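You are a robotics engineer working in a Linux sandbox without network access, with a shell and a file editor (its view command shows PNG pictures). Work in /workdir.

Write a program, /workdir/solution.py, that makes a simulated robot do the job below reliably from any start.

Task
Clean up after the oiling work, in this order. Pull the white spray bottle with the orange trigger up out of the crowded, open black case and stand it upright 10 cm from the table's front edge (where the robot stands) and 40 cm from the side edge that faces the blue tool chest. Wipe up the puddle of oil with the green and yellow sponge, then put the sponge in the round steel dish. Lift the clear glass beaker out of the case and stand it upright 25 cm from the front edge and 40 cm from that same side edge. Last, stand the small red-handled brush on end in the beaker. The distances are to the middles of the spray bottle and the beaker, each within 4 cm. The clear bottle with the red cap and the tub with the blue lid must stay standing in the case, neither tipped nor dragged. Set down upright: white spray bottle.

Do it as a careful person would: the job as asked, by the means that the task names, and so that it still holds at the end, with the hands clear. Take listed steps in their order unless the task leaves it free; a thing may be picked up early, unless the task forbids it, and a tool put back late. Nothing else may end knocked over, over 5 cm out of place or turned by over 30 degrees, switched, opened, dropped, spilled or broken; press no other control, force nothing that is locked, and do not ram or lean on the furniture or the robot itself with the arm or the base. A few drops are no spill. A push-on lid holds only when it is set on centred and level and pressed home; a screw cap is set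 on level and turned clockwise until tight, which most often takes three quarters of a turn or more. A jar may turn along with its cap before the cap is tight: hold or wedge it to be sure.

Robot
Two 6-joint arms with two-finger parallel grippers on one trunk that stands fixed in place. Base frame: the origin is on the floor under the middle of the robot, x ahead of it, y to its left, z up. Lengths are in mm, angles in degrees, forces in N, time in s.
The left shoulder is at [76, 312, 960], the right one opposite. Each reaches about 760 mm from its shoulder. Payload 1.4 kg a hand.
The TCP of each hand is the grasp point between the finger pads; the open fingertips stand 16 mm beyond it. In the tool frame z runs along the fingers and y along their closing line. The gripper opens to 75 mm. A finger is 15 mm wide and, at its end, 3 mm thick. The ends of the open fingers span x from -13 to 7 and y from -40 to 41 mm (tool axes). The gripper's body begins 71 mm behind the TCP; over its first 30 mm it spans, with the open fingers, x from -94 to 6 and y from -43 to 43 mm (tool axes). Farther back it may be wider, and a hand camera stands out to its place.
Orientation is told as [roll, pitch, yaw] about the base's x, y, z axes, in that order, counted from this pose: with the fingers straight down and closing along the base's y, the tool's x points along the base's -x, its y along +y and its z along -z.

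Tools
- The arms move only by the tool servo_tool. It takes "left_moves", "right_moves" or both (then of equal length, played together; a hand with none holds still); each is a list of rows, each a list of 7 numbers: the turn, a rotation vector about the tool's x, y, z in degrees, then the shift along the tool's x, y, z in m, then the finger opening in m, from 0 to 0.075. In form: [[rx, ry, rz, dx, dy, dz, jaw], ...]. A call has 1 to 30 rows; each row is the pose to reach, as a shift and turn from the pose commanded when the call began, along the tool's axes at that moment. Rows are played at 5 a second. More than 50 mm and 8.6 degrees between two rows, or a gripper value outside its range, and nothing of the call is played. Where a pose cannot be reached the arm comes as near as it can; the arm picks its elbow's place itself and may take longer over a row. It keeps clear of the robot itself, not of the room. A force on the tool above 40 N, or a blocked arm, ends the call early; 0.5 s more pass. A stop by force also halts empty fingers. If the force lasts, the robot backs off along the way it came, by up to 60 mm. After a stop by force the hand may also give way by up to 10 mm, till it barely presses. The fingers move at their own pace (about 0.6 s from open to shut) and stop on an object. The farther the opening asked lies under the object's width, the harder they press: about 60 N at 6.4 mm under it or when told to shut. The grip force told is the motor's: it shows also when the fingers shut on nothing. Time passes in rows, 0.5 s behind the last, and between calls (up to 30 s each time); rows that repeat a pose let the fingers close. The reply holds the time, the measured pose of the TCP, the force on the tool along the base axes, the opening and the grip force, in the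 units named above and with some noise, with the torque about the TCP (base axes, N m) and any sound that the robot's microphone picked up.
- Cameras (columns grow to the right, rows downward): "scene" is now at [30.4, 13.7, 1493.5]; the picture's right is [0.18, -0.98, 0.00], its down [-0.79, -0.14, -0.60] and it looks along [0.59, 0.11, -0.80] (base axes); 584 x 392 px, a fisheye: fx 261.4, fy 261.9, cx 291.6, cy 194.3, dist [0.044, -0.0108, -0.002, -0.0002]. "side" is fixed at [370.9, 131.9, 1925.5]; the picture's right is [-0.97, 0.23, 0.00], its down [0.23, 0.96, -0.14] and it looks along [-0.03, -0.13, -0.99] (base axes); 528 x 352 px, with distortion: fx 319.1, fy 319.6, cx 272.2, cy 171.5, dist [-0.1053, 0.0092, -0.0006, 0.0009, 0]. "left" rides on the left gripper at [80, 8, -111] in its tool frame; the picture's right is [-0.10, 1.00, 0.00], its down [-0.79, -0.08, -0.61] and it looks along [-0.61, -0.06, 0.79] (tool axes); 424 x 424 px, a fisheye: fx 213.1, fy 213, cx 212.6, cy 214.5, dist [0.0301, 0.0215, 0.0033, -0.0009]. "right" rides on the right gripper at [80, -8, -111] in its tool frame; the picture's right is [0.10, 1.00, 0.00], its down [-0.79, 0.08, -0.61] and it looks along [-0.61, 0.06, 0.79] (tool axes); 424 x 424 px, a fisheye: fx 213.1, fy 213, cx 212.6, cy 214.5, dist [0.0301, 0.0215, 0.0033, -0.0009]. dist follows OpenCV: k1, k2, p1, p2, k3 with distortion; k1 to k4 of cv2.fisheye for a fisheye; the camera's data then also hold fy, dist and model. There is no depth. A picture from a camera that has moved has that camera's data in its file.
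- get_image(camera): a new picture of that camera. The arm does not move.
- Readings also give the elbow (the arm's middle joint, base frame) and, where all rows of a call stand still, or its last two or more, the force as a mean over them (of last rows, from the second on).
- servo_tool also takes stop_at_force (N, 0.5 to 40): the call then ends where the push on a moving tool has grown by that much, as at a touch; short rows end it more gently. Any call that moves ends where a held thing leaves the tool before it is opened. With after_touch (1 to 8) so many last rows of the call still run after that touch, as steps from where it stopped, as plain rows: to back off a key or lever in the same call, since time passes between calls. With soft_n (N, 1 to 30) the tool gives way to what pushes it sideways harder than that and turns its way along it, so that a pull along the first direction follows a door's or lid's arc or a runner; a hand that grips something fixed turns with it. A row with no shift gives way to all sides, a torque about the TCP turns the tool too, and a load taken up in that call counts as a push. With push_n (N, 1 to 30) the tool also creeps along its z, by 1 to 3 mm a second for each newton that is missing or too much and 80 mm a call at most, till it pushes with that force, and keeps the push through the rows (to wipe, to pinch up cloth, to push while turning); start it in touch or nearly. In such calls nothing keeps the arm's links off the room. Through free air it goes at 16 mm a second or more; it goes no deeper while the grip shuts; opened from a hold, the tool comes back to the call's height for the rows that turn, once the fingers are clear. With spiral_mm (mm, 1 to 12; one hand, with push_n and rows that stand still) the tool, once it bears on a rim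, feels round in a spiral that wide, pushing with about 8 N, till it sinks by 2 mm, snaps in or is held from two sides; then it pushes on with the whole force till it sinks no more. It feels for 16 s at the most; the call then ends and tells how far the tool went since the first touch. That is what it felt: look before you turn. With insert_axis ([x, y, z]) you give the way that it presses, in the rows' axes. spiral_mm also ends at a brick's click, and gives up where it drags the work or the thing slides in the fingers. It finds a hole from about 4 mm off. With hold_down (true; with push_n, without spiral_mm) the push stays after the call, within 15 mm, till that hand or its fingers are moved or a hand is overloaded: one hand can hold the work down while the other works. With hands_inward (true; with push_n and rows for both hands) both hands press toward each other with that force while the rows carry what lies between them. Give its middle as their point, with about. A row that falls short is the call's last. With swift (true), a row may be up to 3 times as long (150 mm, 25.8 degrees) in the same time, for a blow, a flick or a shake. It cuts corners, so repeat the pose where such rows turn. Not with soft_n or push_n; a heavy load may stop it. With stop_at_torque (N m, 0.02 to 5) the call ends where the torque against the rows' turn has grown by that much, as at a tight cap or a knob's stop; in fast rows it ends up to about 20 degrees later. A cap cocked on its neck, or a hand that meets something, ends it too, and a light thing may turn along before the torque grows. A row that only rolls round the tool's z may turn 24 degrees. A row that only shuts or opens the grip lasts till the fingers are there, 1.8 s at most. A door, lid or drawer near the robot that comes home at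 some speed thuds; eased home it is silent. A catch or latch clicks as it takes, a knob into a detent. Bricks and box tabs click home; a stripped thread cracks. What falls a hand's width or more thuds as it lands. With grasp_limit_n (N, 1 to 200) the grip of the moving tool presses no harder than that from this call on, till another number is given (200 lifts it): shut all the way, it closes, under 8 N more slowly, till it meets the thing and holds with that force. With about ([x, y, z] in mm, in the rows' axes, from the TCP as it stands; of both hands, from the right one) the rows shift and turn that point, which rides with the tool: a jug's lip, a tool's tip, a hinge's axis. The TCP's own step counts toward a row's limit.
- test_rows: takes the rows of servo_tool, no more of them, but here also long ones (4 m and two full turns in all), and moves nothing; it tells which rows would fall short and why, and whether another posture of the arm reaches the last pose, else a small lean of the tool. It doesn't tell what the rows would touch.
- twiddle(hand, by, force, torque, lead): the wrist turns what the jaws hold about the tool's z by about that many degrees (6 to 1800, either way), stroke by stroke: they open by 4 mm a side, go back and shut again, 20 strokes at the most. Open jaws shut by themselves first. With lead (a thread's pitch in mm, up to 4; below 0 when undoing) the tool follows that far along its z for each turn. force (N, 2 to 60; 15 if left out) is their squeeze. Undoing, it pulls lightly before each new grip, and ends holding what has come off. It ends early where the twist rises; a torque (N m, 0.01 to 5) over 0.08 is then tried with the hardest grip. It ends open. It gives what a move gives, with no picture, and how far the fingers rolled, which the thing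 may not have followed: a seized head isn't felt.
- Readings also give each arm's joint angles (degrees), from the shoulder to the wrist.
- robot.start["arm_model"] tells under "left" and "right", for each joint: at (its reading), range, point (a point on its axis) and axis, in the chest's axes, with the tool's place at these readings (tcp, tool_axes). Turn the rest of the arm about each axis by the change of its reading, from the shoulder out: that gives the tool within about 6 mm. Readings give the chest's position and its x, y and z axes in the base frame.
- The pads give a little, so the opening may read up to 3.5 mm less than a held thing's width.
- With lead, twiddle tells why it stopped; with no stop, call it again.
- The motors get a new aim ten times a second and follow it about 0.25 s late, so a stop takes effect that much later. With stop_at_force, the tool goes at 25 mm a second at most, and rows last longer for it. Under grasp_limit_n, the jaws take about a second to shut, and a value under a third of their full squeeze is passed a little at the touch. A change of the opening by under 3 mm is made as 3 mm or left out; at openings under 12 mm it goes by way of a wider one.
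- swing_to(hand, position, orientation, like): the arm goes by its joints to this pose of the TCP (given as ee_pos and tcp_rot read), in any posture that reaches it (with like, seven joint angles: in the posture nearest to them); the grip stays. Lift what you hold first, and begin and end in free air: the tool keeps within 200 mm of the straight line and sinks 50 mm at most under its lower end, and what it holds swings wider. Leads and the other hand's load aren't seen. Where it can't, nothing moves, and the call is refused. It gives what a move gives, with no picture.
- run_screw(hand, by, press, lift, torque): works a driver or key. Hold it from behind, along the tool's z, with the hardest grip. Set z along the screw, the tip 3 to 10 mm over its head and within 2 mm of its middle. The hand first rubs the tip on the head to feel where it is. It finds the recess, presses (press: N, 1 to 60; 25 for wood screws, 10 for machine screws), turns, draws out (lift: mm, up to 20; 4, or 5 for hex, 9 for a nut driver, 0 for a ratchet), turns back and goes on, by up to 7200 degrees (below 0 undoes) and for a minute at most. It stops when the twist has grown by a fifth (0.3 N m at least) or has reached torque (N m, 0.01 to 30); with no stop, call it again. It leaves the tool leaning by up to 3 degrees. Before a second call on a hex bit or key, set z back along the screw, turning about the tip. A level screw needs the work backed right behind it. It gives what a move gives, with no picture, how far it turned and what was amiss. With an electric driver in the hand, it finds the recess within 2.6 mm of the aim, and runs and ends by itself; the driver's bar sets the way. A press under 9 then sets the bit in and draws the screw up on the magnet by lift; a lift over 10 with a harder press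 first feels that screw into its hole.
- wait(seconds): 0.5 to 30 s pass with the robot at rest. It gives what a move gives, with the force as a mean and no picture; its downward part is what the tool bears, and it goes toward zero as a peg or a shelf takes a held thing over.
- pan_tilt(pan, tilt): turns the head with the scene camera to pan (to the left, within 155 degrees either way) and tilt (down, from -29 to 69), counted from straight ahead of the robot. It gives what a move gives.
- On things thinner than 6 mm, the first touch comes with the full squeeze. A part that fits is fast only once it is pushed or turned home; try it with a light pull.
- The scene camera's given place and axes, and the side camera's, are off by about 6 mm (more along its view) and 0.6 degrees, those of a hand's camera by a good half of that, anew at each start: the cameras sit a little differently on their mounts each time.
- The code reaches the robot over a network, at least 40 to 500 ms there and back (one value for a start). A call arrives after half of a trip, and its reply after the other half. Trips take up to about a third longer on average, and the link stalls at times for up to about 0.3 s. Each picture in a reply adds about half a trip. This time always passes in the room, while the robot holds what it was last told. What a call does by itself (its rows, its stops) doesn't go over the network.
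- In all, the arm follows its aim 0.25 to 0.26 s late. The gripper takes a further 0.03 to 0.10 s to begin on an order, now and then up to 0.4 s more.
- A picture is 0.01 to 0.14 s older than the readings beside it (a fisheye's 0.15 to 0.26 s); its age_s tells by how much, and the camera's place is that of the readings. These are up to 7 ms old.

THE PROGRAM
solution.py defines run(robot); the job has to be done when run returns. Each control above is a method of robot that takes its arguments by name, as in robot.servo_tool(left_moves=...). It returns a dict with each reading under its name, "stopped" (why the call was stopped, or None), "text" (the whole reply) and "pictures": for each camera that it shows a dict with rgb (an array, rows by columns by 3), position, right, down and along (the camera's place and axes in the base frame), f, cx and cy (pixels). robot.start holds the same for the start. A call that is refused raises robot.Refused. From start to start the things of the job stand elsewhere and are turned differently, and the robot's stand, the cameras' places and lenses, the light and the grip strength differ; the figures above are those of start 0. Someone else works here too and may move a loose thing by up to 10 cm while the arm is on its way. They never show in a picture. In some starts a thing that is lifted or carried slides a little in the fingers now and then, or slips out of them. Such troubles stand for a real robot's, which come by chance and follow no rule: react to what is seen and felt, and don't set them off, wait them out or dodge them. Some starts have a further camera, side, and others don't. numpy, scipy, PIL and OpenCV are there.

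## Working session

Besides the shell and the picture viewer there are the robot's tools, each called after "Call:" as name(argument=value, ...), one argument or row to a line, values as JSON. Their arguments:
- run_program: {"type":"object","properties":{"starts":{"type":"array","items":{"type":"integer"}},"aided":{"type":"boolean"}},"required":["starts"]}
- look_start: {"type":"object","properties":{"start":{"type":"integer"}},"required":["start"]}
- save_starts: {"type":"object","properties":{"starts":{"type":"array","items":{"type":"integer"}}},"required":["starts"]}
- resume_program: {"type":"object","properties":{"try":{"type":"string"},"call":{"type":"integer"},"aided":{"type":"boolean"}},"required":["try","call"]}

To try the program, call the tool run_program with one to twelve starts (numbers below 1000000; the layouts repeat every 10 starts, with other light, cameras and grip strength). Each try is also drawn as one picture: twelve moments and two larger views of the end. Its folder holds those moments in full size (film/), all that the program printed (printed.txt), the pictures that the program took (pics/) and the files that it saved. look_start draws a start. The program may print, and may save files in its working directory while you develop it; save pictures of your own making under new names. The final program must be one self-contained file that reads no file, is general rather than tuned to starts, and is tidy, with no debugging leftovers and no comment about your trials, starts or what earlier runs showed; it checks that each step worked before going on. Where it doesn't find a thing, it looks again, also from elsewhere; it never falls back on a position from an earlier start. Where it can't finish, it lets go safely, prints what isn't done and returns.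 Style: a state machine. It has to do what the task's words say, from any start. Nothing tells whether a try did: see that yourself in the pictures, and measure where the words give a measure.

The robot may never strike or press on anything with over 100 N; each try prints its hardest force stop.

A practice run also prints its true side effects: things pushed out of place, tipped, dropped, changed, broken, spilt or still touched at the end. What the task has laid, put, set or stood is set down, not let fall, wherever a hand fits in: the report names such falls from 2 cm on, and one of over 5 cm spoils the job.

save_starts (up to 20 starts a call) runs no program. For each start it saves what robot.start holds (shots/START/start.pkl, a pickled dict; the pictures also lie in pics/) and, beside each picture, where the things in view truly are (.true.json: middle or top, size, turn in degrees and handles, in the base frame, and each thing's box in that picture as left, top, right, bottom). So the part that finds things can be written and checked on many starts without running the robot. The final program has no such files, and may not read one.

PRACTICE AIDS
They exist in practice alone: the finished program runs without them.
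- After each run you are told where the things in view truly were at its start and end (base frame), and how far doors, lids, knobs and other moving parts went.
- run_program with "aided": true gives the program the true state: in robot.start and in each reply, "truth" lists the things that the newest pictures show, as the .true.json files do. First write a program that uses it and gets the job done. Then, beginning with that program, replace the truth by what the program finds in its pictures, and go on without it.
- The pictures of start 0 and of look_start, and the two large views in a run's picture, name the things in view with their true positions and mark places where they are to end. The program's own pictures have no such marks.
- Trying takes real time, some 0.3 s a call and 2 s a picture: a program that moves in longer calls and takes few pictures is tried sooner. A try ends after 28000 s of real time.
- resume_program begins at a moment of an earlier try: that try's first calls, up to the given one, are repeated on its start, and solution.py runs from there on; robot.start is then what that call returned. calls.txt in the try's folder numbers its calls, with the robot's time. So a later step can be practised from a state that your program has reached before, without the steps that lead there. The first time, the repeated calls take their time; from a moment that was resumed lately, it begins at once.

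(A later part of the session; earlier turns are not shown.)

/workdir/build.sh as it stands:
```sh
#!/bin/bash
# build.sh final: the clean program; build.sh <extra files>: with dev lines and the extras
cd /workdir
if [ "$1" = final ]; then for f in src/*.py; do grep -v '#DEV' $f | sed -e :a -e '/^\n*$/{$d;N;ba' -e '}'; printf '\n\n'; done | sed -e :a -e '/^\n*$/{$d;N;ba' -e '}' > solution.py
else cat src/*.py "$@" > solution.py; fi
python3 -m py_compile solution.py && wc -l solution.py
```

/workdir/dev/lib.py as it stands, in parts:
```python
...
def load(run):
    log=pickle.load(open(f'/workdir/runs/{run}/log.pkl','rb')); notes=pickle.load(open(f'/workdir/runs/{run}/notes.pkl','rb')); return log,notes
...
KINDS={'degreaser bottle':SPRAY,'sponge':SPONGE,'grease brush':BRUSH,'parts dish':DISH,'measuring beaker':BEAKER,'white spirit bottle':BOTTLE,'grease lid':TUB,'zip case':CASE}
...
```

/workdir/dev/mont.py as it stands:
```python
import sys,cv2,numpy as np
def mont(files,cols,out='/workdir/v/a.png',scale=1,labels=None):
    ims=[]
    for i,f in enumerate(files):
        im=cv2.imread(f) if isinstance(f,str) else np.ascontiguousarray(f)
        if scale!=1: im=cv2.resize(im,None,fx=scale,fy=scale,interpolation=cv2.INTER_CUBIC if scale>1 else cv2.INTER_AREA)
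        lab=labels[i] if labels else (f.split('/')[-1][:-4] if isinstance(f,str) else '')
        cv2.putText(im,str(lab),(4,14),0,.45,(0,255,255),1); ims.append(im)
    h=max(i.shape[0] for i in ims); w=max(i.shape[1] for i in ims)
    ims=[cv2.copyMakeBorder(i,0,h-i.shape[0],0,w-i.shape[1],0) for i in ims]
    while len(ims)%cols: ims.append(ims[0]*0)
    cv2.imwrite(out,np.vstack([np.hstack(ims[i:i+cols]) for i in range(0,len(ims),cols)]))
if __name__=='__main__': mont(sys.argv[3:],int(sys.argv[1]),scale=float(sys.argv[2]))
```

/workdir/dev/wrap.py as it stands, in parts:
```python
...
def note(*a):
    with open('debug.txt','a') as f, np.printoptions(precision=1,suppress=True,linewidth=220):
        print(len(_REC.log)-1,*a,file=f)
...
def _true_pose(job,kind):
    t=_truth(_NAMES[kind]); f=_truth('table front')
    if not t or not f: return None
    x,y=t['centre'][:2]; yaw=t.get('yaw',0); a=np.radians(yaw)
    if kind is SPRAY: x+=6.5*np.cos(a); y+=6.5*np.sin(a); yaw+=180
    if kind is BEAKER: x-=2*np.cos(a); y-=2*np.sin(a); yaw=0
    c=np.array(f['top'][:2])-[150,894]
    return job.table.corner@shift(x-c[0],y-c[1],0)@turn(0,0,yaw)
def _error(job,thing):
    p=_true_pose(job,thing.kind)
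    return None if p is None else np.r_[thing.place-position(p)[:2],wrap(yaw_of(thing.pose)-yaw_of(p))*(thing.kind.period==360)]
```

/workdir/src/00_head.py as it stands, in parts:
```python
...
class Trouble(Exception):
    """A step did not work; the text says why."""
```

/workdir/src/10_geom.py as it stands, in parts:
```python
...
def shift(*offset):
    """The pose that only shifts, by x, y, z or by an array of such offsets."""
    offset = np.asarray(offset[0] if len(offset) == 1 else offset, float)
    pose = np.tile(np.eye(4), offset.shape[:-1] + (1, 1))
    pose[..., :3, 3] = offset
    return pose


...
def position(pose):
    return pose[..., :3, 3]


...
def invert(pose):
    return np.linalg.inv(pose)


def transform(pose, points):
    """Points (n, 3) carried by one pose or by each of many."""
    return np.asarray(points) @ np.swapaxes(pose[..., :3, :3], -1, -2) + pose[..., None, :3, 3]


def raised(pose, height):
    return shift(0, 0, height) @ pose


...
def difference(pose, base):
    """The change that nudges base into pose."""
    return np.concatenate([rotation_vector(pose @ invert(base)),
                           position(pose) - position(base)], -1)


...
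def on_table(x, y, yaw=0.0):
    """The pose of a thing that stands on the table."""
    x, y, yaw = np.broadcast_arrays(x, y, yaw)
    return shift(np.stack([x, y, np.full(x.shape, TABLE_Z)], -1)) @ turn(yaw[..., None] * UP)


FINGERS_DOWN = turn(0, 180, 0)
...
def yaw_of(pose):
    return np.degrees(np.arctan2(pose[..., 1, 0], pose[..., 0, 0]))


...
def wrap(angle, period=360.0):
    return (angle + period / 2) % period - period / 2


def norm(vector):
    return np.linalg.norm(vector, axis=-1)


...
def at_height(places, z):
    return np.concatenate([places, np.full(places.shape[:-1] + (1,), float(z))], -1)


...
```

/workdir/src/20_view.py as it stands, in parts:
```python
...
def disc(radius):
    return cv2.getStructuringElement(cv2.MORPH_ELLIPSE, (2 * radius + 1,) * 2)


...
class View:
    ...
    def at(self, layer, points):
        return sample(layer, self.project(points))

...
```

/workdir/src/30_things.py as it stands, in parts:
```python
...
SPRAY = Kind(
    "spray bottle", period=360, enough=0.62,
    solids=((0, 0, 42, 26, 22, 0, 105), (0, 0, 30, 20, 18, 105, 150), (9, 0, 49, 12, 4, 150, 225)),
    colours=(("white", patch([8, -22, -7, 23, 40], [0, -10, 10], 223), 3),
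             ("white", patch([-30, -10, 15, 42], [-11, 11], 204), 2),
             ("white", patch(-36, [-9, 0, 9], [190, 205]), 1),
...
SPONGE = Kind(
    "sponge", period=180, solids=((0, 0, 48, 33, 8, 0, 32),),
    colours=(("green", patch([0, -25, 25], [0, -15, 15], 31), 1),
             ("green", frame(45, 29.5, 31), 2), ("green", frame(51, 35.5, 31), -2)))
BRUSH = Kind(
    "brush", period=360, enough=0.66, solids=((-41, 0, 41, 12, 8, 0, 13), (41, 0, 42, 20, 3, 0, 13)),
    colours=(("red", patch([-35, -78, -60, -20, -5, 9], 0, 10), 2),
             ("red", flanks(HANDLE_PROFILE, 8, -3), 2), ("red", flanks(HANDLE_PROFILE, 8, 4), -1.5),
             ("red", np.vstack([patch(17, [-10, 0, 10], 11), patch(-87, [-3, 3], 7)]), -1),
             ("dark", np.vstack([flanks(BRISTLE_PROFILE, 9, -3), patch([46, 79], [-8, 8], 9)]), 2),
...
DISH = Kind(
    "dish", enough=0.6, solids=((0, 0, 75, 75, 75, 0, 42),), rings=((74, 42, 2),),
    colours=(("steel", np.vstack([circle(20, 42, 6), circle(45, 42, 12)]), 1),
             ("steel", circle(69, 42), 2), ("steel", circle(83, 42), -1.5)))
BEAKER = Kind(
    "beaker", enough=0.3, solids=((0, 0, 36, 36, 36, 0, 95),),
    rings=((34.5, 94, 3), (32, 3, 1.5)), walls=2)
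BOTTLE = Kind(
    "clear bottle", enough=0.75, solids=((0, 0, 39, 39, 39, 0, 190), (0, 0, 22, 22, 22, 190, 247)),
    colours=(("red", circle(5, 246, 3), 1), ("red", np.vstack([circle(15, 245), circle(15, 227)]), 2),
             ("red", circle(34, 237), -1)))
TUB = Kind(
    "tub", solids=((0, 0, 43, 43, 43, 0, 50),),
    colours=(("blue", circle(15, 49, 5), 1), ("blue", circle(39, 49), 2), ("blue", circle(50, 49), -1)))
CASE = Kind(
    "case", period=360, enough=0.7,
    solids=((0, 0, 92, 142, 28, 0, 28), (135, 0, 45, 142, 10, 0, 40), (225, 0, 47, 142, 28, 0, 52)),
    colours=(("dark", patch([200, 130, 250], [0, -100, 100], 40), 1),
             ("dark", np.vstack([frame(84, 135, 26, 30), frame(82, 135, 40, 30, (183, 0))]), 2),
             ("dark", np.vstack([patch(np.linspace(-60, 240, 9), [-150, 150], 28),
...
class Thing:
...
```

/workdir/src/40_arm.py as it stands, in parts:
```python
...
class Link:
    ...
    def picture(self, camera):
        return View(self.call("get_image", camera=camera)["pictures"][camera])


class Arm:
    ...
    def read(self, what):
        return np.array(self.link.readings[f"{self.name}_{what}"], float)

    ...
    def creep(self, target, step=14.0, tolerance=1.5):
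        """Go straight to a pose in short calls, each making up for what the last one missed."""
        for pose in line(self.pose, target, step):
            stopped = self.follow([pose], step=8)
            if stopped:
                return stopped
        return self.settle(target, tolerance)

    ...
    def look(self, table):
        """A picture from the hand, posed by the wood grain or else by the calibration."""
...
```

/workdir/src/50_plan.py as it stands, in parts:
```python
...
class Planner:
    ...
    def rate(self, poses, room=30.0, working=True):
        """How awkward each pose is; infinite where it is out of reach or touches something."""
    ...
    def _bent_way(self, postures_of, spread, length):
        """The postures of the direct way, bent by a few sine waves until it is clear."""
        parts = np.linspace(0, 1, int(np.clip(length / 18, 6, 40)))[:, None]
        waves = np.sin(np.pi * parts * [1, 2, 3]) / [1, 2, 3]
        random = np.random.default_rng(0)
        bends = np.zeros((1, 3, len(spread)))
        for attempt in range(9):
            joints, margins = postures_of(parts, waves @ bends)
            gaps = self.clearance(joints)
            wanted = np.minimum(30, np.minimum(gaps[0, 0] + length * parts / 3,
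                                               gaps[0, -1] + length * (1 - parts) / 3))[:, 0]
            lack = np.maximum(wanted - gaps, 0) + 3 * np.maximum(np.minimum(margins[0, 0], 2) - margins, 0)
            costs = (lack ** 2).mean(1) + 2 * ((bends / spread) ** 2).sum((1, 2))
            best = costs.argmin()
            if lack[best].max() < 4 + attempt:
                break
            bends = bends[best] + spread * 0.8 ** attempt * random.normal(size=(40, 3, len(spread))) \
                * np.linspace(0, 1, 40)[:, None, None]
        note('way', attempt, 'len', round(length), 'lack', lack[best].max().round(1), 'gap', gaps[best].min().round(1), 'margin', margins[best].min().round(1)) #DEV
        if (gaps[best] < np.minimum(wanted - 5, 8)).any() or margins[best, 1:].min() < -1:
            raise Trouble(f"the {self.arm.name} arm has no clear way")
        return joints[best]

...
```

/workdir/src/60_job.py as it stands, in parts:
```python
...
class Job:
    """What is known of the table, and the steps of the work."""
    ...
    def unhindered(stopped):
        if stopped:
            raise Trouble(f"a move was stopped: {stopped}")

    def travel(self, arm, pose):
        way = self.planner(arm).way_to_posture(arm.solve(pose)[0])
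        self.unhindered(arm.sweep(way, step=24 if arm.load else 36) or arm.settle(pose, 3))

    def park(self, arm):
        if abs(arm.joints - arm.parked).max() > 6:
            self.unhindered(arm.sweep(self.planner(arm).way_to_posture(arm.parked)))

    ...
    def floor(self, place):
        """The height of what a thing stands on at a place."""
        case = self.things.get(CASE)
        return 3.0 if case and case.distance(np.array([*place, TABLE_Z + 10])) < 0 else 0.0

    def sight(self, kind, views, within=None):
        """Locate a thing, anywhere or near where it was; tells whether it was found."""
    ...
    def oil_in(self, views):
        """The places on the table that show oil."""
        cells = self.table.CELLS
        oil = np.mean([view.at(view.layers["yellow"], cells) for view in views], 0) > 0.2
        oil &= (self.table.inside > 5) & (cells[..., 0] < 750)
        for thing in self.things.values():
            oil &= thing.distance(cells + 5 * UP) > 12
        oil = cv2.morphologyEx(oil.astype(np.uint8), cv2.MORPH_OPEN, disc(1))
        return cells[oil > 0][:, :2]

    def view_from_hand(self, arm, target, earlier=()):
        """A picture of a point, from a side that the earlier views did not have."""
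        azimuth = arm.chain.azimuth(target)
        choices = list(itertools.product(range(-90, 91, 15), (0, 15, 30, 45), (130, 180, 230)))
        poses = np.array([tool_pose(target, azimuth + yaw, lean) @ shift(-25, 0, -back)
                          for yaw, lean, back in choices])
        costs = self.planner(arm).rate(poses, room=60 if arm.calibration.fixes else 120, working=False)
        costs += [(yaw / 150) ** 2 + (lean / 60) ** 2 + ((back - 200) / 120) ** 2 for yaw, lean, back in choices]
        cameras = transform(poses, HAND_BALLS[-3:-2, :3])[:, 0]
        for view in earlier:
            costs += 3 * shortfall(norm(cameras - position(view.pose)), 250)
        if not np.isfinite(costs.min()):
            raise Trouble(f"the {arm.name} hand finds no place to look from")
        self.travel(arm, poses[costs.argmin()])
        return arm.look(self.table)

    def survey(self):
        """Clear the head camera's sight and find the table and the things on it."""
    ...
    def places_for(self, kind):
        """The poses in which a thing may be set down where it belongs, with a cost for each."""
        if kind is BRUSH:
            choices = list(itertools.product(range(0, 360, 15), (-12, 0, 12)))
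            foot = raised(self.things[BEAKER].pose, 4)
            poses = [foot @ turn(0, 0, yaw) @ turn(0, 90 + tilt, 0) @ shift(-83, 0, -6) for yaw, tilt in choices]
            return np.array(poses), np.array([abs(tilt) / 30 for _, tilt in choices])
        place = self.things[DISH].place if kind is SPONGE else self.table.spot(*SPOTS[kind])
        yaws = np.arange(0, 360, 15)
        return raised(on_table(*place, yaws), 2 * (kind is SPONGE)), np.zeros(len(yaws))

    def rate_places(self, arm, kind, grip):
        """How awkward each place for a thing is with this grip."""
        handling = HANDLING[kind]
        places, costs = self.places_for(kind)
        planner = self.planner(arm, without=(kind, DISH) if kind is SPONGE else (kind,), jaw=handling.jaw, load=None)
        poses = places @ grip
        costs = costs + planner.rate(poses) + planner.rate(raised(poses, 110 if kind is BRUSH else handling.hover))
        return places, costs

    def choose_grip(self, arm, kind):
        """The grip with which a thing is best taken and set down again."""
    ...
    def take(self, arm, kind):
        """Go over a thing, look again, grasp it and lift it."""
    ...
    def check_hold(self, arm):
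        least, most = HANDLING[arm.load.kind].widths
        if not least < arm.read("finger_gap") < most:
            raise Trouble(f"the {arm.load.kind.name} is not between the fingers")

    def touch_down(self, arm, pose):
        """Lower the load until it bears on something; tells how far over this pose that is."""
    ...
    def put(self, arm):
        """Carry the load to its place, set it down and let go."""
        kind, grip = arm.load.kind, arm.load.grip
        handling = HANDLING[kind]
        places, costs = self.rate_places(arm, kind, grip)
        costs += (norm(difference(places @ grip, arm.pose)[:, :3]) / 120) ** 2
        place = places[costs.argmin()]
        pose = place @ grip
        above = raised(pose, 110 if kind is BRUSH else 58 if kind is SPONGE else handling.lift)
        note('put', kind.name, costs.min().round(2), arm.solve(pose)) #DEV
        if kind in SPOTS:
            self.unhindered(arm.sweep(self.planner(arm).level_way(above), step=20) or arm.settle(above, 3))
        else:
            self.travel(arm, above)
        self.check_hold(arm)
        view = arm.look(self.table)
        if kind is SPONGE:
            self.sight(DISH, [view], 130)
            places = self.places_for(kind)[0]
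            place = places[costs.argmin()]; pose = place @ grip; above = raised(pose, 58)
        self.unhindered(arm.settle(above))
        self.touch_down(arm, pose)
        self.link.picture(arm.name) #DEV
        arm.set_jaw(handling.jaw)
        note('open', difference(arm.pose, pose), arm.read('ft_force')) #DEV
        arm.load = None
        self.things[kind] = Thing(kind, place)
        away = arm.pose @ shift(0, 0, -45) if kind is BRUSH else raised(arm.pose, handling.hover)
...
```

View /workdir/v/a.png

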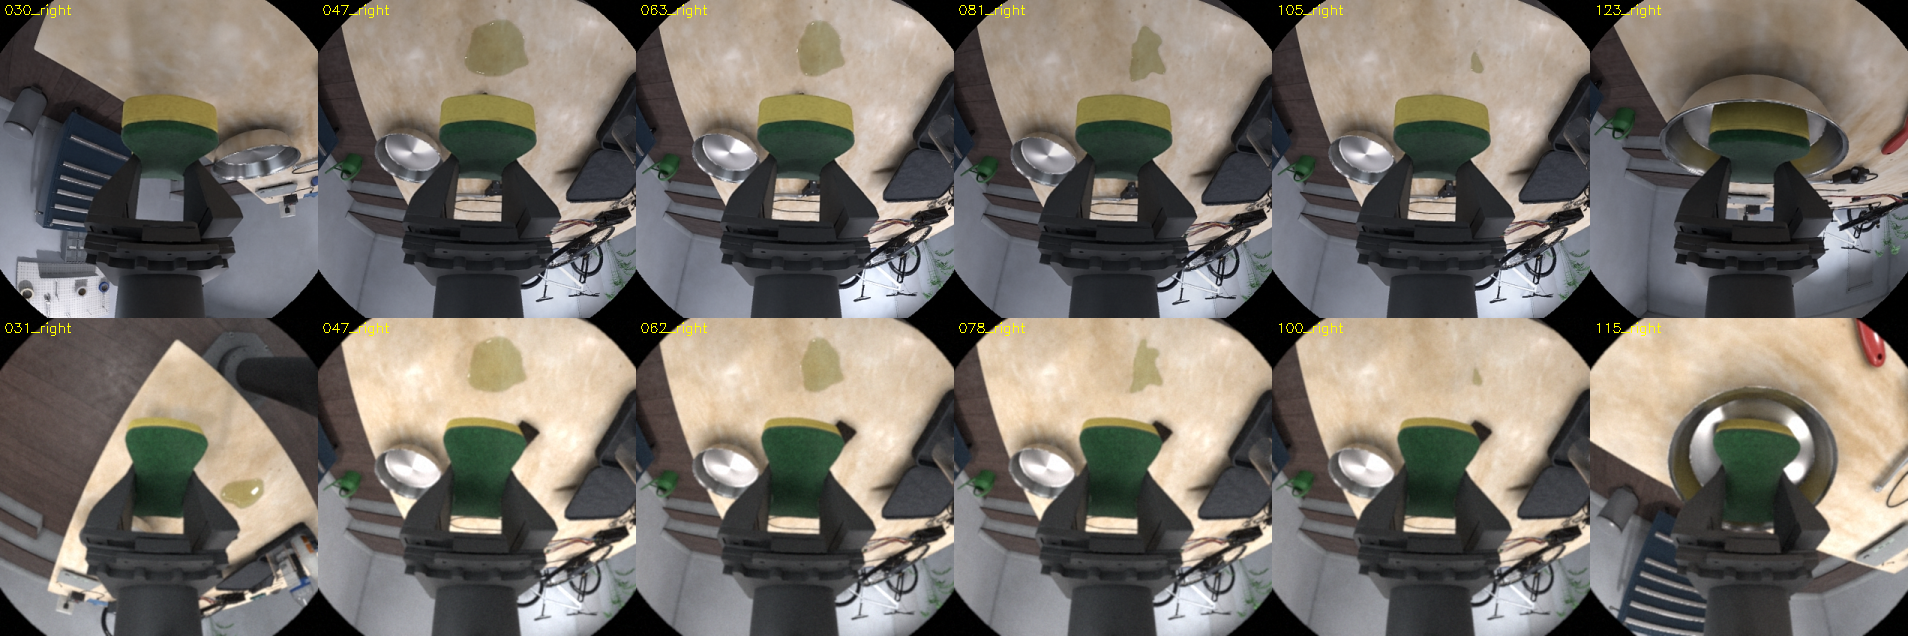

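```bash
cd /workdir && python3 - <<'EOF'
p='src/60_job.py'; s=open(p).read()
s=s.replace("2 * (kind is SPONGE))","12 * (kind is SPONGE))").replace("58 if kind is SPONGE else handling.lift","50 if kind is SPONGE else handling.lift").replace("above = raised(pose, 58)","above = raised(pose, 50)")
s=s.replace("@ shift(-25, 0, -back)","@ shift(-100 if arm.load else -25, 0, -back)")
s=s.replace('''        oil = cv2.morphologyEx(oil.astype(np.uint8), cv2.MORPH_OPEN, disc(1))
        return cells[oil > 0][:, :2]
''','''        return oil.astype(np.uint8)

    def find_puddle(self, views):
        oil = cv2.morphologyEx(self.oil_in(views), cv2.MORPH_OPEN, disc(3))
        count, labels, stats, _ = cv2.connectedComponentsWithStats(oil)
        if count < 2:
            raise Trouble("no puddle is in sight")
        self.puddle = cv2.dilate((labels == 1 + stats[1:, 4].argmax()).astype(np.uint8), disc(2))
''')
s+='''
    def wiping_path(self, arm, oil):
        """The tool's poses on a zigzag of the sponge over these places."""
        planner = self.planner(arm)
        best, least = None, np.inf
        for yaw in range(0, 360, 15):
            frame = on_table(*oil.mean(0)[:2], yaw)
            local = transform(invert(frame), oil)[:, :2]
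            middle = (local.max(0) + local.min(0)) / 2
            half = np.maximum(np.ptp(local, axis=0) / 2 + 12 - [44, 28], 20)
            lanes = np.linspace(-half[1], half[1], 2 + int(half[1] / 18))
            corners = [(x * (-1) ** lane, y) for lane, y in enumerate(lanes) for x in (half[0], -half[0])]
            shrunk = np.array(corners)[:, None] * np.linspace(1, 0, 8)[:, None] + middle
            sponges = frame @ shift(at_height(shrunk, 0))
            costs = planner.rate(sponges @ arm.load.grip, room=28) + np.linspace(0, 4, 8)
            cost = costs.min(1).mean() + (abs(wrap(yaw - yaw_of(arm.pose @ invert(arm.load.grip)))) / 200) ** 2
            if cost < least:
                best, least = sponges[np.arange(len(corners)), costs.argmin(1)], cost
        if best is None:
            raise Trouble("the sponge cannot get at the oil")
        note('wipe', round(least, 2), yaw_of(best[0]), position(best)[:, :2].ravel()) #DEV
        return best @ arm.load.grip

    def wipe(self, arm):
        """Wipe over the puddle until no oil shows."""
        oil = self.table.CELLS[self.puddle > 0]
        middle = oil.mean(0)
        for _ in range(4):
            path = self.wiping_path(arm, oil)
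            self.travel(arm, raised(path[0], 40))
            self.check_hold(arm)
            path = raised(path, self.touch_down(arm, path[0]) + 3)
            for corner in path[1:]:
                self.unhindered(arm.creep(corner, 22, 8))
                note('corner', difference(arm.pose, corner), arm.read('ft_force'), arm.read('finger_gap')) #DEV
            self.unhindered(arm.creep(raised(path[-1], 45), 23, 6))
            self.check_hold(arm)
            view = self.view_from_hand(arm, middle)
            left = self.oil_in([view]) & cv2.dilate(self.puddle, disc(4))
            note('left', left.sum(), view.at(view.open, self.table.CELLS[self.puddle > 0]).mean()) #DEV
            if left.sum() < 5:
                return
            oil = self.table.CELLS[left > 0]
        raise Trouble("oil is left on the table")
'''
open(p,'w').write(s)
EOF
cat > dev/e6.py <<'EOF'
def run(robot):
    job = Job(robot)
    L, R = job.arms
    try:
        job.survey(); job.find_puddle(job.scene)
        views = []
        for _ in range(3):
            views.append(job.view_from_hand(L, position(job.things[CASE].pose) + [0, -30, 110], views))
            for kind in (SPRAY, BOTTLE, TUB, BEAKER): job.sight(kind, views, 130)
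        job.take(L, SPRAY); job.put(L); job.sight(SPRAY, [L.look(job.table)], 130)
        job.park(L); job.link.picture('scene')
        v = job.view_from_hand(R, position(job.things[SPONGE].pose) + [40, 60, 0])
        for k in (SPONGE, BRUSH, DISH): job.sight(k, [v], 130)
        job.take(R, SPONGE); job.wipe(R); job.put(R); R.look(job.table); job.park(R); job.link.picture('scene')
        job.sight(BEAKER, [job.view_from_hand(L, position(job.things[BEAKER].pose) + [0, 0, 60])], 130)
        job.take(L, BEAKER); job.put(L); job.sight(BEAKER, [L.look(job.table)], 130)
        job.park(L); job.link.picture('scene')
        v = job.view_from_hand(R, (position(job.things[BEAKER].pose) + position(job.things[BRUSH].pose)) / 2)
        for k in (BRUSH, BEAKER): job.sight(k, [v], 130)
        job.take(R, BRUSH); R.look(job.table); job.put(R); R.look(job.table); job.park(R); job.link.picture('scene')
    except Trouble as t:
        print('TROUBLE', t); note('TROUBLE', t)
        for c in ('scene', 'left', 'right'): job.link.picture(c)
EOF
cat > dev/aid.py <<'EOF'
_sight=Job.sight
def _aided(self,kind,views,within=None):
    old=self.things.get(kind); ok=_sight(self,kind,views,within)
    if kind in (BEAKER,SPRAY,DISH):
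        p=_true_pose(self,kind)
        if not ok or norm(self.things[kind].place-position(p)[:2])>11 or (kind is SPRAY and abs(_error(self,self.things[kind])[2])>12):
            note('AID',kind.name); self.things[kind]=Thing(kind,raised(p,self.floor(position(p)[:2])))
        return True
    return ok
Job.sight=_aided
EOF
./build.sh dev/e6.py dev/wrap.py dev/aid.py
```

```text
1377 solution.py
```

Call:
run_program(
  starts=[0,1,7],
  aided=true,
)

```text
start 0: the program ran to its end; ended at 348 s after 203 calls; force stops 0; side effects: none; picture: runs/010_start0/film.png
truly, at the start (base frame, mm): degreaser bottle middle [400.0, 293.0, 855.0], turned -90.0 degrees; table front top [450.0, 584.0, 740.0], turned -90.0 degrees; white spirit bottle middle [476.0, 355.0, 864.0], turned -90.0 degrees; grease tub middle [403.0, 388.0, 766.0], turned -90.0 degrees; sponge middle [415.0, -268.0, 756.0]; parts dish middle [664.0, -245.0, 761.0], turned -85.0 degrees; measuring beaker middle [476.0, 242.0, 790.0], turned -90.0 degrees; grease brush middle [535.0, -56.0, 746.0], turned 101.0 degrees; lid middle [476.0, 355.0, 978.0], turned -90.0 degrees; zip slider middle [343.0, 415.0, 765.0], slid to 197.0 (shut 0.0, open 197.0); grease lid middle [403.0, 388.0, 788.0], turned -90.0 degrees; zip case middle [440.0, 310.0, 754.0], turned 0.0 degrees
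truly, at the end (base frame, mm): degreaser bottle middle [395.0, 92.0, 852.0], turned -60.0 degrees; table front top [450.0, 584.0, 740.0], turned -90.0 degrees; white spirit bottle middle [476.0, 355.0, 864.0], turned -90.0 degrees; grease tub middle [403.0, 388.0, 766.0], turned -90.0 degrees; sponge middle [669.0, -243.0, 770.0]; parts dish middle [664.0, -245.0, 761.0], turned -85.0 degrees; measuring beaker middle [555.0, 90.0, 787.0], turned -123.0 degrees; grease brush middle [551.0, 88.0, 827.0], turned 47.0 degrees; lid middle [476.0, 355.0, 978.0], turned -90.0 degrees; grease lid middle [403.0, 388.0, 788.0], turned -90.0 degrees
truly, parts that move: zip slider slides from 0 (shut) to 197 (open) mm: 197 at the start, 197 to 197 on the way, 197 at the end; case lid turns from 0 (shut) to 170 (open) degrees: 170 at the start, 170 to 170 on the way, 170 at the end; degreaser bottle trigger turns from 0 (shut) to 20 (open) degrees: -0 at the start, -0 to -0 on the way, -0 at the end; cut-off lever turns from 0 (shut) to 26 (open) degrees: -0 at the start, -0 to -0 on the way, -0 at the end

start 1: the program ran to its end; ended at 343 s after 217 calls; force stops 0; side effects: none; picture: runs/010_start1/film.png
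truly, at the start (base frame, mm): degreaser bottle middle [350.0, 243.0, 855.0], turned -90.0 degrees; table front top [400.0, 534.0, 740.0], turned -90.0 degrees; white spirit bottle middle [427.0, 305.0, 864.0], turned -90.0 degrees; grease tub middle [353.0, 338.0, 766.0], turned -90.0 degrees; sponge middle [406.0, -257.0, 756.0]; parts dish middle [640.0, -282.0, 761.0], turned -103.0 degrees; measuring beaker middle [426.0, 192.0, 790.0], turned -90.0 degrees; grease brush middle [506.0, -118.0, 746.0], turned 7.0 degrees; lid middle [427.0, 305.0, 978.0], turned -90.0 degrees; degreaser bottle trigger middle [350.0, 274.0, 923.0], turned to -0.0 degrees (shut 0.0, open 20.0); zip slider middle [293.0, 365.0, 765.0], slid to 197.0 (shut 0.0, open 197.0); grease lid middle [353.0, 338.0, 788.0], turned -90.0 degrees; zip case middle [390.0, 260.0, 754.0], turned 0.0 degrees
truly, at the end (base frame, mm): degreaser bottle middle [349.0, 46.0, 852.0], turned -75.0 degrees; table front top [400.0, 534.0, 740.0], turned -90.0 degrees; white spirit bottle middle [427.0, 305.0, 864.0], turned -90.0 degrees; grease tub middle [353.0, 338.0, 766.0], turned -90.0 degrees; sponge middle [646.0, -280.0, 770.0]; parts dish middle [640.0, -282.0, 761.0], turned -103.0 degrees; measuring beaker middle [502.0, 40.0, 787.0], turned -121.0 degrees; grease brush middle [510.0, 45.0, 827.0], turned 105.0 degrees; lid middle [427.0, 305.0, 978.0], turned -90.0 degrees; grease lid middle [353.0, 338.0, 788.0], turned -90.0 degrees
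truly, parts that move: degreaser bottle trigger turns from 0 (shut) to 20 (open) degrees: -0 at the start, -0 to -0 on the way, -0 at the end; zip slider slides from 0 (shut) to 197 (open) mm: 197 at the start, 197 to 197 on the way, 197 at the end; case lid turns from 0 (shut) to 170 (open) degrees: 170 at the start, 170 to 170 on the way, 170 at the end; cut-off lever turns from 0 (shut) to 26 (open) degrees: -0 at the start, -0 to -0 on the way, -0 at the end

start 7: the program ran to its end; ended at 274 s after 169 calls; force stops 0; side effects: none; picture: runs/010_start7/film.png
truly, at the start (base frame, mm): degreaser bottle middle [450.0, 243.0, 855.0], turned -90.0 degrees; table front top [500.0, 534.0, 740.0], turned -90.0 degrees; white spirit bottle middle [527.0, 305.0, 864.0], turned -90.0 degrees; grease tub middle [453.0, 338.0, 766.0], turned -90.0 degrees; sponge middle [484.0, -319.0, 756.0]; parts dish middle [654.0, -268.0, 761.0], turned 106.0 degrees; measuring beaker middle [526.0, 192.0, 790.0], turned -90.0 degrees; grease brush middle [596.0, -112.0, 746.0], turned -157.0 degrees; degreaser bottle trigger middle [450.0, 274.0, 923.0], turned to -0.0 degrees (shut 0.0, open 20.0); lid middle [527.0, 305.0, 978.0], turned -90.0 degrees; zip slider middle [393.0, 365.0, 765.0], slid to 197.0 (shut 0.0, open 197.0); grease lid middle [453.0, 338.0, 788.0], turned -90.0 degrees; zip case middle [490.0, 260.0, 754.0], turned 0.0 degrees
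truly, at the end (base frame, mm): degreaser bottle middle [449.0, 43.0, 852.0], turned -75.0 degrees; table front top [500.0, 534.0, 740.0], turned -90.0 degrees; white spirit bottle middle [527.0, 305.0, 864.0], turned -90.0 degrees; grease tub middle [453.0, 338.0, 766.0], turned -90.0 degrees; sponge middle [653.0, -270.0, 770.0]; parts dish middle [654.0, -268.0, 761.0], turned 106.0 degrees; measuring beaker middle [602.0, 40.0, 787.0], turned -129.0 degrees; grease brush middle [596.0, -112.0, 746.0], turned -157.0 degrees; cut-off brake middle [768.0, -58.0, 756.0], turned -90.0 degrees; case lid middle [672.0, 260.0, 774.0], turned to 170.0 degrees (shut 0.0, open 170.0); zip case middle [490.0, 260.0, 754.0], turned 0.0 degrees; lid middle [527.0, 305.0, 978.0], turned -90.0 degrees; cut-off lever middle [820.0, -131.0, 750.0], turned to -0.0 degrees (shut 0.0, open 26.0); brake lead middle [884.0, -63.0, 742.0]; grease lid middle [453.0, 338.0, 788.0], turned -90.0 degrees; brake plug middle [950.0, 43.0, 744.0], turned 0.0 degrees
truly, parts that move: degreaser bottle trigger turns from 0 (shut) to 20 (open) degrees: -0 at the start, -0 to -0 on the way, -0 at the end; zip slider slides from 0 (shut) to 197 (open) mm: 197 at the start, 197 to 197 on the way, 197 at the end; case lid turns from 0 (shut) to 170 (open) degrees: 170 at the start, 170 to 170 on the way, 170 at the end; cut-off lever turns from 0 (shut) to 26 (open) degrees: -0 at the start, -0 to -0 on the way, -0 at the end
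TROUBLE the left arm has no clear way
```

```bash
cd /workdir && for s in 0 1; do sed -n '/grip brush/,$p' runs/010_start$s/debug.txt | cut -c1-130; grep -E 'left [0-9]|wipe|AID' runs/010_start$s/debug.txt; done; tail -8 runs/010_start7/debug.txt;  python3 dev/mont.py 6 0.75 $(ls runs/010_start0/pics/*right.png | tail -6) $(ls runs/010_start1/pics/*right.png | tail -6)
```

```text
155 grip brush 0.65 [  1.   -0.    0.2 -50.1  -0.   -1.   -0.   -0.    0.2   0.   -1.   18.7]
155 way 0 len 285 lack 0.0 gap 39.6 margin 11.7
158 right look True [76.9  2.5 18.8] jump [ 0.5 -0.4  0.   1.4  0.7  0.9]
158 sight brush 0.99 [435.9 -50.8] 113.0 err [-0.6  0.2 -0.7]
158 grip brush 0.05 [  1.   -0.    0.2 -50.1  -0.   -1.   -0.   -0.    0.2   0.   -1.   18.7]
158 way 0 len 101 lack 0.0 gap 39.6 margin 11.0
162 right look True [73.1  0.7 16.5] jump [-0.1 -0.1 -0.2  0.6 -1.  -0.1]
162 sight brush 1.0 [437.1 -50.2] 115.0 err [0.6 0.8 0.7]
165 above [-0.2  0.4  0.2 -1.3  0.1 -1.3]
171 settled [-0.   0.4 -0.  -1.4 -0.1  0.1] [ 0.8 -0.2  3.1]
173 shut [ 0.3 -0.1 -0.   0.5  0.2 -0.2] [1.9 1.2 2.7] 22.1 41.3
178 lifted [ 0.2 -0.2  0.   0.3  0.7  2.5] [-3.   0.1 -0.8] 22.1
179 right look True [75.7  0.6 16.7] jump [ 0.1 -0.1 -0.1  0.5 -0.2  0.2]
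179 put brush 1.21 (array([ 35.1,  47.2, 101.6, -46.5,  79.1,   1.5]), array(41.5))
179 way 2 len 351 lack 0.6 gap 18.7 margin 28.0
183 right look False [0. 0. 0.] jump [0. 0. 0. 0. 0. 0.]
184 lower 0.0 [-0.6  0.1  0.2 -0.9 -0.3 95.2] [3.5 1.8 1.8]
185 lower 0.0 [ 0.2  0.1 -0.3 -0.3 -0.1 82.4] [ 0.2 -0.7  1.8]
186 lower 0.0 [ 0.   0.3 -0.1 -0.3  0.3 67.1] [-1.5  0.1  1.3]
187 lower 0.0 [ 0.1  0.1 -0.   0.7  1.  53.7] [0.6 0.  2.3]
188 lower 0.0 [ 0.1  0.1 -0.2 -0.1 -0.4 39.4] [0.9 0.8 1.3]
189 lower 0.0 [ 0.   0.  -0.   0.5 -0.5 24.6] [-3.8 -2.3  3.1]
190 lower 0.0 [ 0.1 -0.1  0.2 -0.3  0.6 12.5] [ 0.7 -0.1  2.3]
191 lower 0.0 [ 0.2 -0.2  0.1 -0.1  0.1  8.2] [0.7 0.4 1.4]
192 lower 0.0 [ 0.  -0.2 -0.   0.   0.2  5.7] [-3.6 -2.2  3.4]
193 lower 4.8 [ 0.5 -1.  -0.   1.   0.9  5.5] [-1.9 -1.1  3.3]
194 lower 9.6 [ 0.5 -0.9  0.2  1.5  0.5  5.3] [-2.1 -1.6  2.2]
196 open [ 0.2 -0.6  0.1  1.   0.9  3.2] [-3.2 -1.1  1.9]
199 away [ 0.2 -0.1 -0.  -0.2  0.2 -0.8]
200 right look False [0. 0. 0.] jump [ 0. -0.  0.  0.  0.  0.]
200 way 0 len 912 lack 0.0 gap -7.7 margin 18.0
7 AID spray bottle
54 AID dish
67 wipe 0.0 29.999999999999996 [ 430.2  -98.1  395.6 -118.1  380.2  -91.5  414.8  -71.5  399.4  -44.8  364.8  -64.8]
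96 left 0 1.0
99 AID dish
173 grip brush 0.38 [ -0.9   0.    0.3 -57.8   0.    1.    0.    0.   -0.3   0.   -0.9  16.6]
173 way 0 len 155 lack 0.0 gap 36.1 margin 24.3
176 right look True [69.4  3.9 12. ] jump [-0.2  0.2  0.1  1.3  1.2 -1.1]
176 sight brush 0.98 [ 499.7 -117.9] 7.0 err [-3.  -1.7 -0.8]
179 above [-0.2  0.5 -0.1 -2.7 -1.5 -3.7]
182 settled [-0.  -0.  -0.1 -0.3  0.5 -0.1] [ 0.3 -0.8  2.5]
184 shut [-0.3 -0.2  0.   0.  -0.5  0. ] [1.6 1.  2.4] 22.1 50.0
188 lifted [ 0.1 -0.2  0.1 -0.1  0.1  0.1] [ 1.1  0.3 -3. ] 22.1
189 right look False [58.3  8.1 11.7] jump [-0.  0.  0.  0.  0.  0.]
189 put brush 1.07 (array([ 20.5,  64.6,  61.8,  39.8,  23.3, 102.3]), array(15.7))
189 way 2 len 340 lack 0.0 gap 18.1 margin 15.7
193 right look True [74.   0.7 39.3] jump [-0.4  0.4  0.   0.8  0.1 -1.8]
197 lower 17.8 [  0.6  -1.2   0.2   0.2  -0.1 113. ] [0.9 0.2 1.2]
198 lower 0.0 [  0.5  -1.    0.3  -0.4   0.4 103.1] [-0.1 -0.1  0.7]
199 lower 0.0 [ 0.1  0.3  0.1 -0.4 -0.1 89.1] [6.  0.6 1.3]
200 lower 0.0 [-0.1  0.6 -0.   0.1 -0.4 69. ] [ 1.6 -0.3  0.9]
201 lower 0.0 [ 0.3 -0.4 -0.1  0.5  0.3 61.2] [-2.9  0.4  0.8]
202 lower 0.0 [ 0.   0.1  0.1 -0.8  0.  44.6] [-1.8  0.1  0.1]
203 lower 0.0 [ 0.  -0.3  0.   0.1  0.3 33.5] [ 0.8 -0.3  1.3]
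204 lower 0.0 [ 0.  -0.2  0.  -0.4  0.6 19.1] [-1.9 -0.5  1.3]
205 lower 0.0 [-0.3  0.8  0.1 -0.9 -0.3  7.4] [-5.6 -0.1  0.3]
206 lower 0.0 [-0.2 -0.2  0.2  0.2  0.1  3.2] [-7.  -0.2  1.4]
207 lower 3.5 [ 0.8 -0.5 -0.1  1.8  0.3  1.7] [ 2.5 -0.4  1.7]
208 lower 8.3 [ 0.7 -0.3 -0.   1.4  0.4  1.5] [5.1 1.4 1.2]
210 open [ 0.3  0.3 -0.  -0.5 -0.  -2.9] [ 1.6 -0.2  0.6]
213 away [-0.2 -0.2 -0.1  0.5 -0.3  1.8]
214 right look True [66.9  0.4 25. ] jump [ 0.1 -0.1  0.   0.6  0.1  0.7]
214 way 0 len 829 lack 0.0 gap 38.8 margin 18.0
7 AID spray bottle
7 AID dish
10 AID beaker
13 AID beaker
56 AID dish
70 wipe 0.11 89.99999999999999 [ 366.5 -113.8  366.5 -153.8  345.  -153.8  345.  -113.8  323.5 -113.8  323.5 -153.8]
101 left 0 1.0
105 AID dish
157 lower 5.4 [-0.1 -0.3 -0.1  0.2 -0.6  1.6] [-4.7  2.7 -0.5]
158 lower 9.4 [-0.1 -0.5 -0.1  1.4 -1.1  0.6] [-6.   3.3  1.1]
160 open [-0.1 -0.5 -0.1  1.4 -1.1  1. ] [-0.3  0.4 -0.2]
165 away [ 0.1 -0.1  0.1 -0.5  0.3  0.7]
166 left look True [72.3  3.7 25. ] jump [ 0.  -0.1  0.  -0.9  0.1 -0.9]
166 sight beaker 0.66 [606.5  31.7] 0.0 err [-2.9 -3.  -0. ]
166 way 0 len 931 lack 2.5 gap 11.0 margin -3.4
166 TROUBLE the left arm has no clear way
```

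View /workdir/v/a.png

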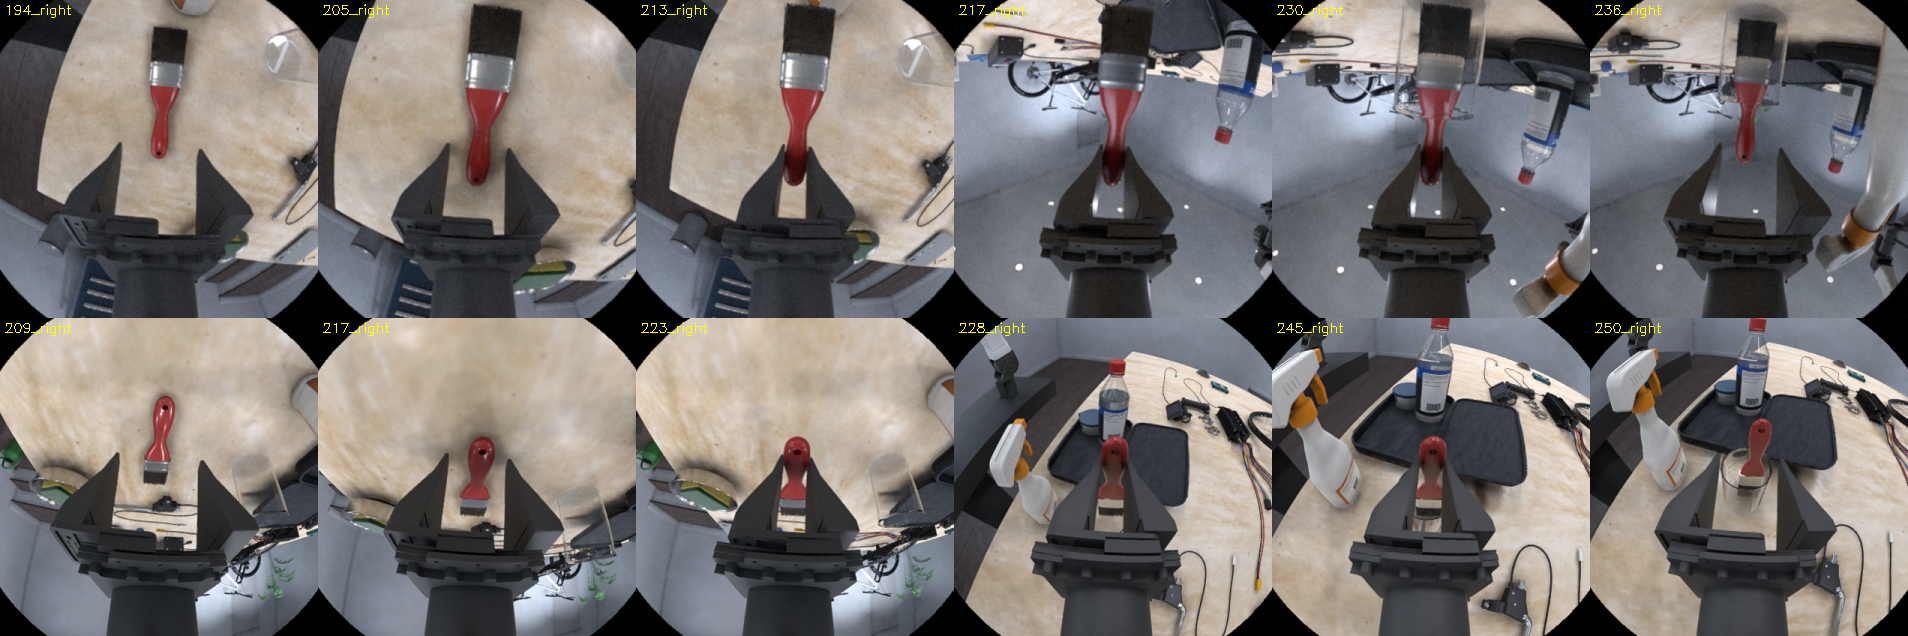

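```bash
cd /workdir && python3 - <<'EOF'
p='src/50_plan.py'; s=open(p).read()
s=s.replace("margins[best, 1:].min() < -1:","margins[best].min() < min(margins[0, 0], 0) - 1:")
open(p,'w').write(s)
p='src/60_job.py'; s=open(p).read()
s=s.replace("""        return places, costs

    def choose""","""        if kind is BRUSH:
            costs += planner.rate(poses @ shift(0, 0, -45))
        return places, costs

    def choose""")
open(p,'w').write(s)
EOF
cat > dev/events.py <<'EOF'
from lib import *
# things that change place while not in a closed hand, and changes of the place in the hand
for run in sys.argv[1:]:
    log,notes=load(run); last={}; rel={}; out=[]; rd=log[0][2]
    for i,(n,k,r) in enumerate(log):
        if 'left_ee_pos' in r: rd=r
        for t in r.get('truth') or []:
            nm=t['name']
            if nm not in KINDS or 'centre' not in t: continue
            c=np.array(t['centre']); hand=None
            for a in ('left','right'):
                if rd[a+'_finger_force']>3 and norm(np.array(rd[a+'_ee_pos'])-c)<125 and nm in ('degreaser bottle','sponge','measuring beaker','grease brush') and {'left':nm in('degreaser bottle','measuring beaker'),'right':nm in('sponge','grease brush')}[a]: hand=a
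            dmin=min(norm(np.array(rd[a+'_ee_pos'])-c) for a in ('left','right'))
            if hand:
                R=Rotation.from_euler('xyz',rd[hand+'_tcp_rot'],degrees=True).as_matrix()@FINGERS_DOWN[:3,:3]; p=R.T@(c-rd[hand+'_ee_pos'])
                if nm in rel and norm(p-rel[nm])>4.5: out.append(f'{i} t{rd["t"]:.0f} slide {nm[-6:]} {p-rel[nm]} tilt {t.get("tilt")} gap {rd[hand+"_finger_gap"]}')
                rel[nm]=p
            else:
                rel.pop(nm,None)
                if nm in last and norm(c-last[nm][0])>4.5: out.append(f'{last[nm][1]}-{i} t{rd["t"]:.0f} moved {nm[-6:]} {last[nm][0]}->{c} tilt {t.get("tilt")} hand at {last[nm][2]:.0f}->{dmin:.0f}')
            last[nm]=(c,i,dmin)
    print(run,*out[:14],sep='\n   ')
EOF
./build.sh dev/e6.py dev/wrap.py dev/aid.py; cd dev; python3 events.py 010_start0 010_start1 010_start7
```

```text
1379 solution.py
010_start0
   33 t65 slide bottle [6.1 3.4 0.7] tilt 1 gap 23.8
   70 t125 slide  brush [-10.4  -0.  -12. ] tilt 0 gap 39.5
   71 t127 slide  brush [ -4.3  -0.4 -10.4] tilt 0 gap 39.5
   72 t128 slide  brush [-3.8  1.4 -3.3] tilt 0 gap 39.5
   78 t137 slide  brush [ 0.7 -0.2  7.7] tilt 0 gap 39.5
   87 t150 slide  brush [ 1.2 -4.5  1.2] tilt 0 gap 39.5
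   97 t169 slide sponge [ 1.  -2.6 -4. ] tilt None gap 40.6
   155-156 t273 moved  brush [535. -56. 746.]->[471. -55. 746.] tilt 1 hand at 161->118
   156-157 t274 moved  brush [471. -55. 746.]->[440. -54. 746.] tilt 0 hand at 118->142
   180 t310 slide  brush [-0.6  4.  -3.3] tilt 73 gap 22.1
   181 t314 slide  brush [-4.7 -0.8  0.4] tilt 92 gap 22.1
010_start1
   30 t58 slide bottle [-8.5 -6.6  2.4] tilt 1 gap 23.8
   71 t122 slide sponge [ 6.3 -0.5 -4.5] tilt None gap 40.6
   99 t163 slide sponge [-1.8 -7.9  3.1] tilt None gap 40.6
   102 t169 slide sponge [2.3 7.3 0.1] tilt None gap 40.6
   151 t241 slide bottle [ 3.2 -2.3 -2.9] tilt 0 gap 5.6
   154 t245 slide bottle [-3.  -0.6 -8.9] tilt 0 gap 5.6
   155 t246 slide bottle [ -1.3  -1.3 -10.2] tilt 0 gap 5.6
   156 t248 slide bottle [ -5.3   0.5 -12. ] tilt 0 gap 5.6
   157 t249 slide bottle [-0.8  0.4 -5. ] tilt 0 gap 5.6
   190 t304 slide  brush [-16.    7.  -15.8] tilt 77 gap 22.1
   191 t307 slide  brush [ 4.2  7.2 -7.9] tilt 90 gap 22.1
   209-210 t331 moved  brush [505.  43. 828.]->[510.  45. 827.] tilt 90 hand at 59->57
010_start7
   31 t62 slide bottle [4.6 1.5 1.1] tilt 3 gap 23.8
   96 t164 slide  brush [ 23.3  -2.2 -13.4] tilt 0 gap 41.1
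   99 t172 slide sponge [-4.3 -6.6  2.4] tilt None gap 41.1
   101 t177 slide sponge [1.3 7.8 1.3] tilt None gap 41.1
```

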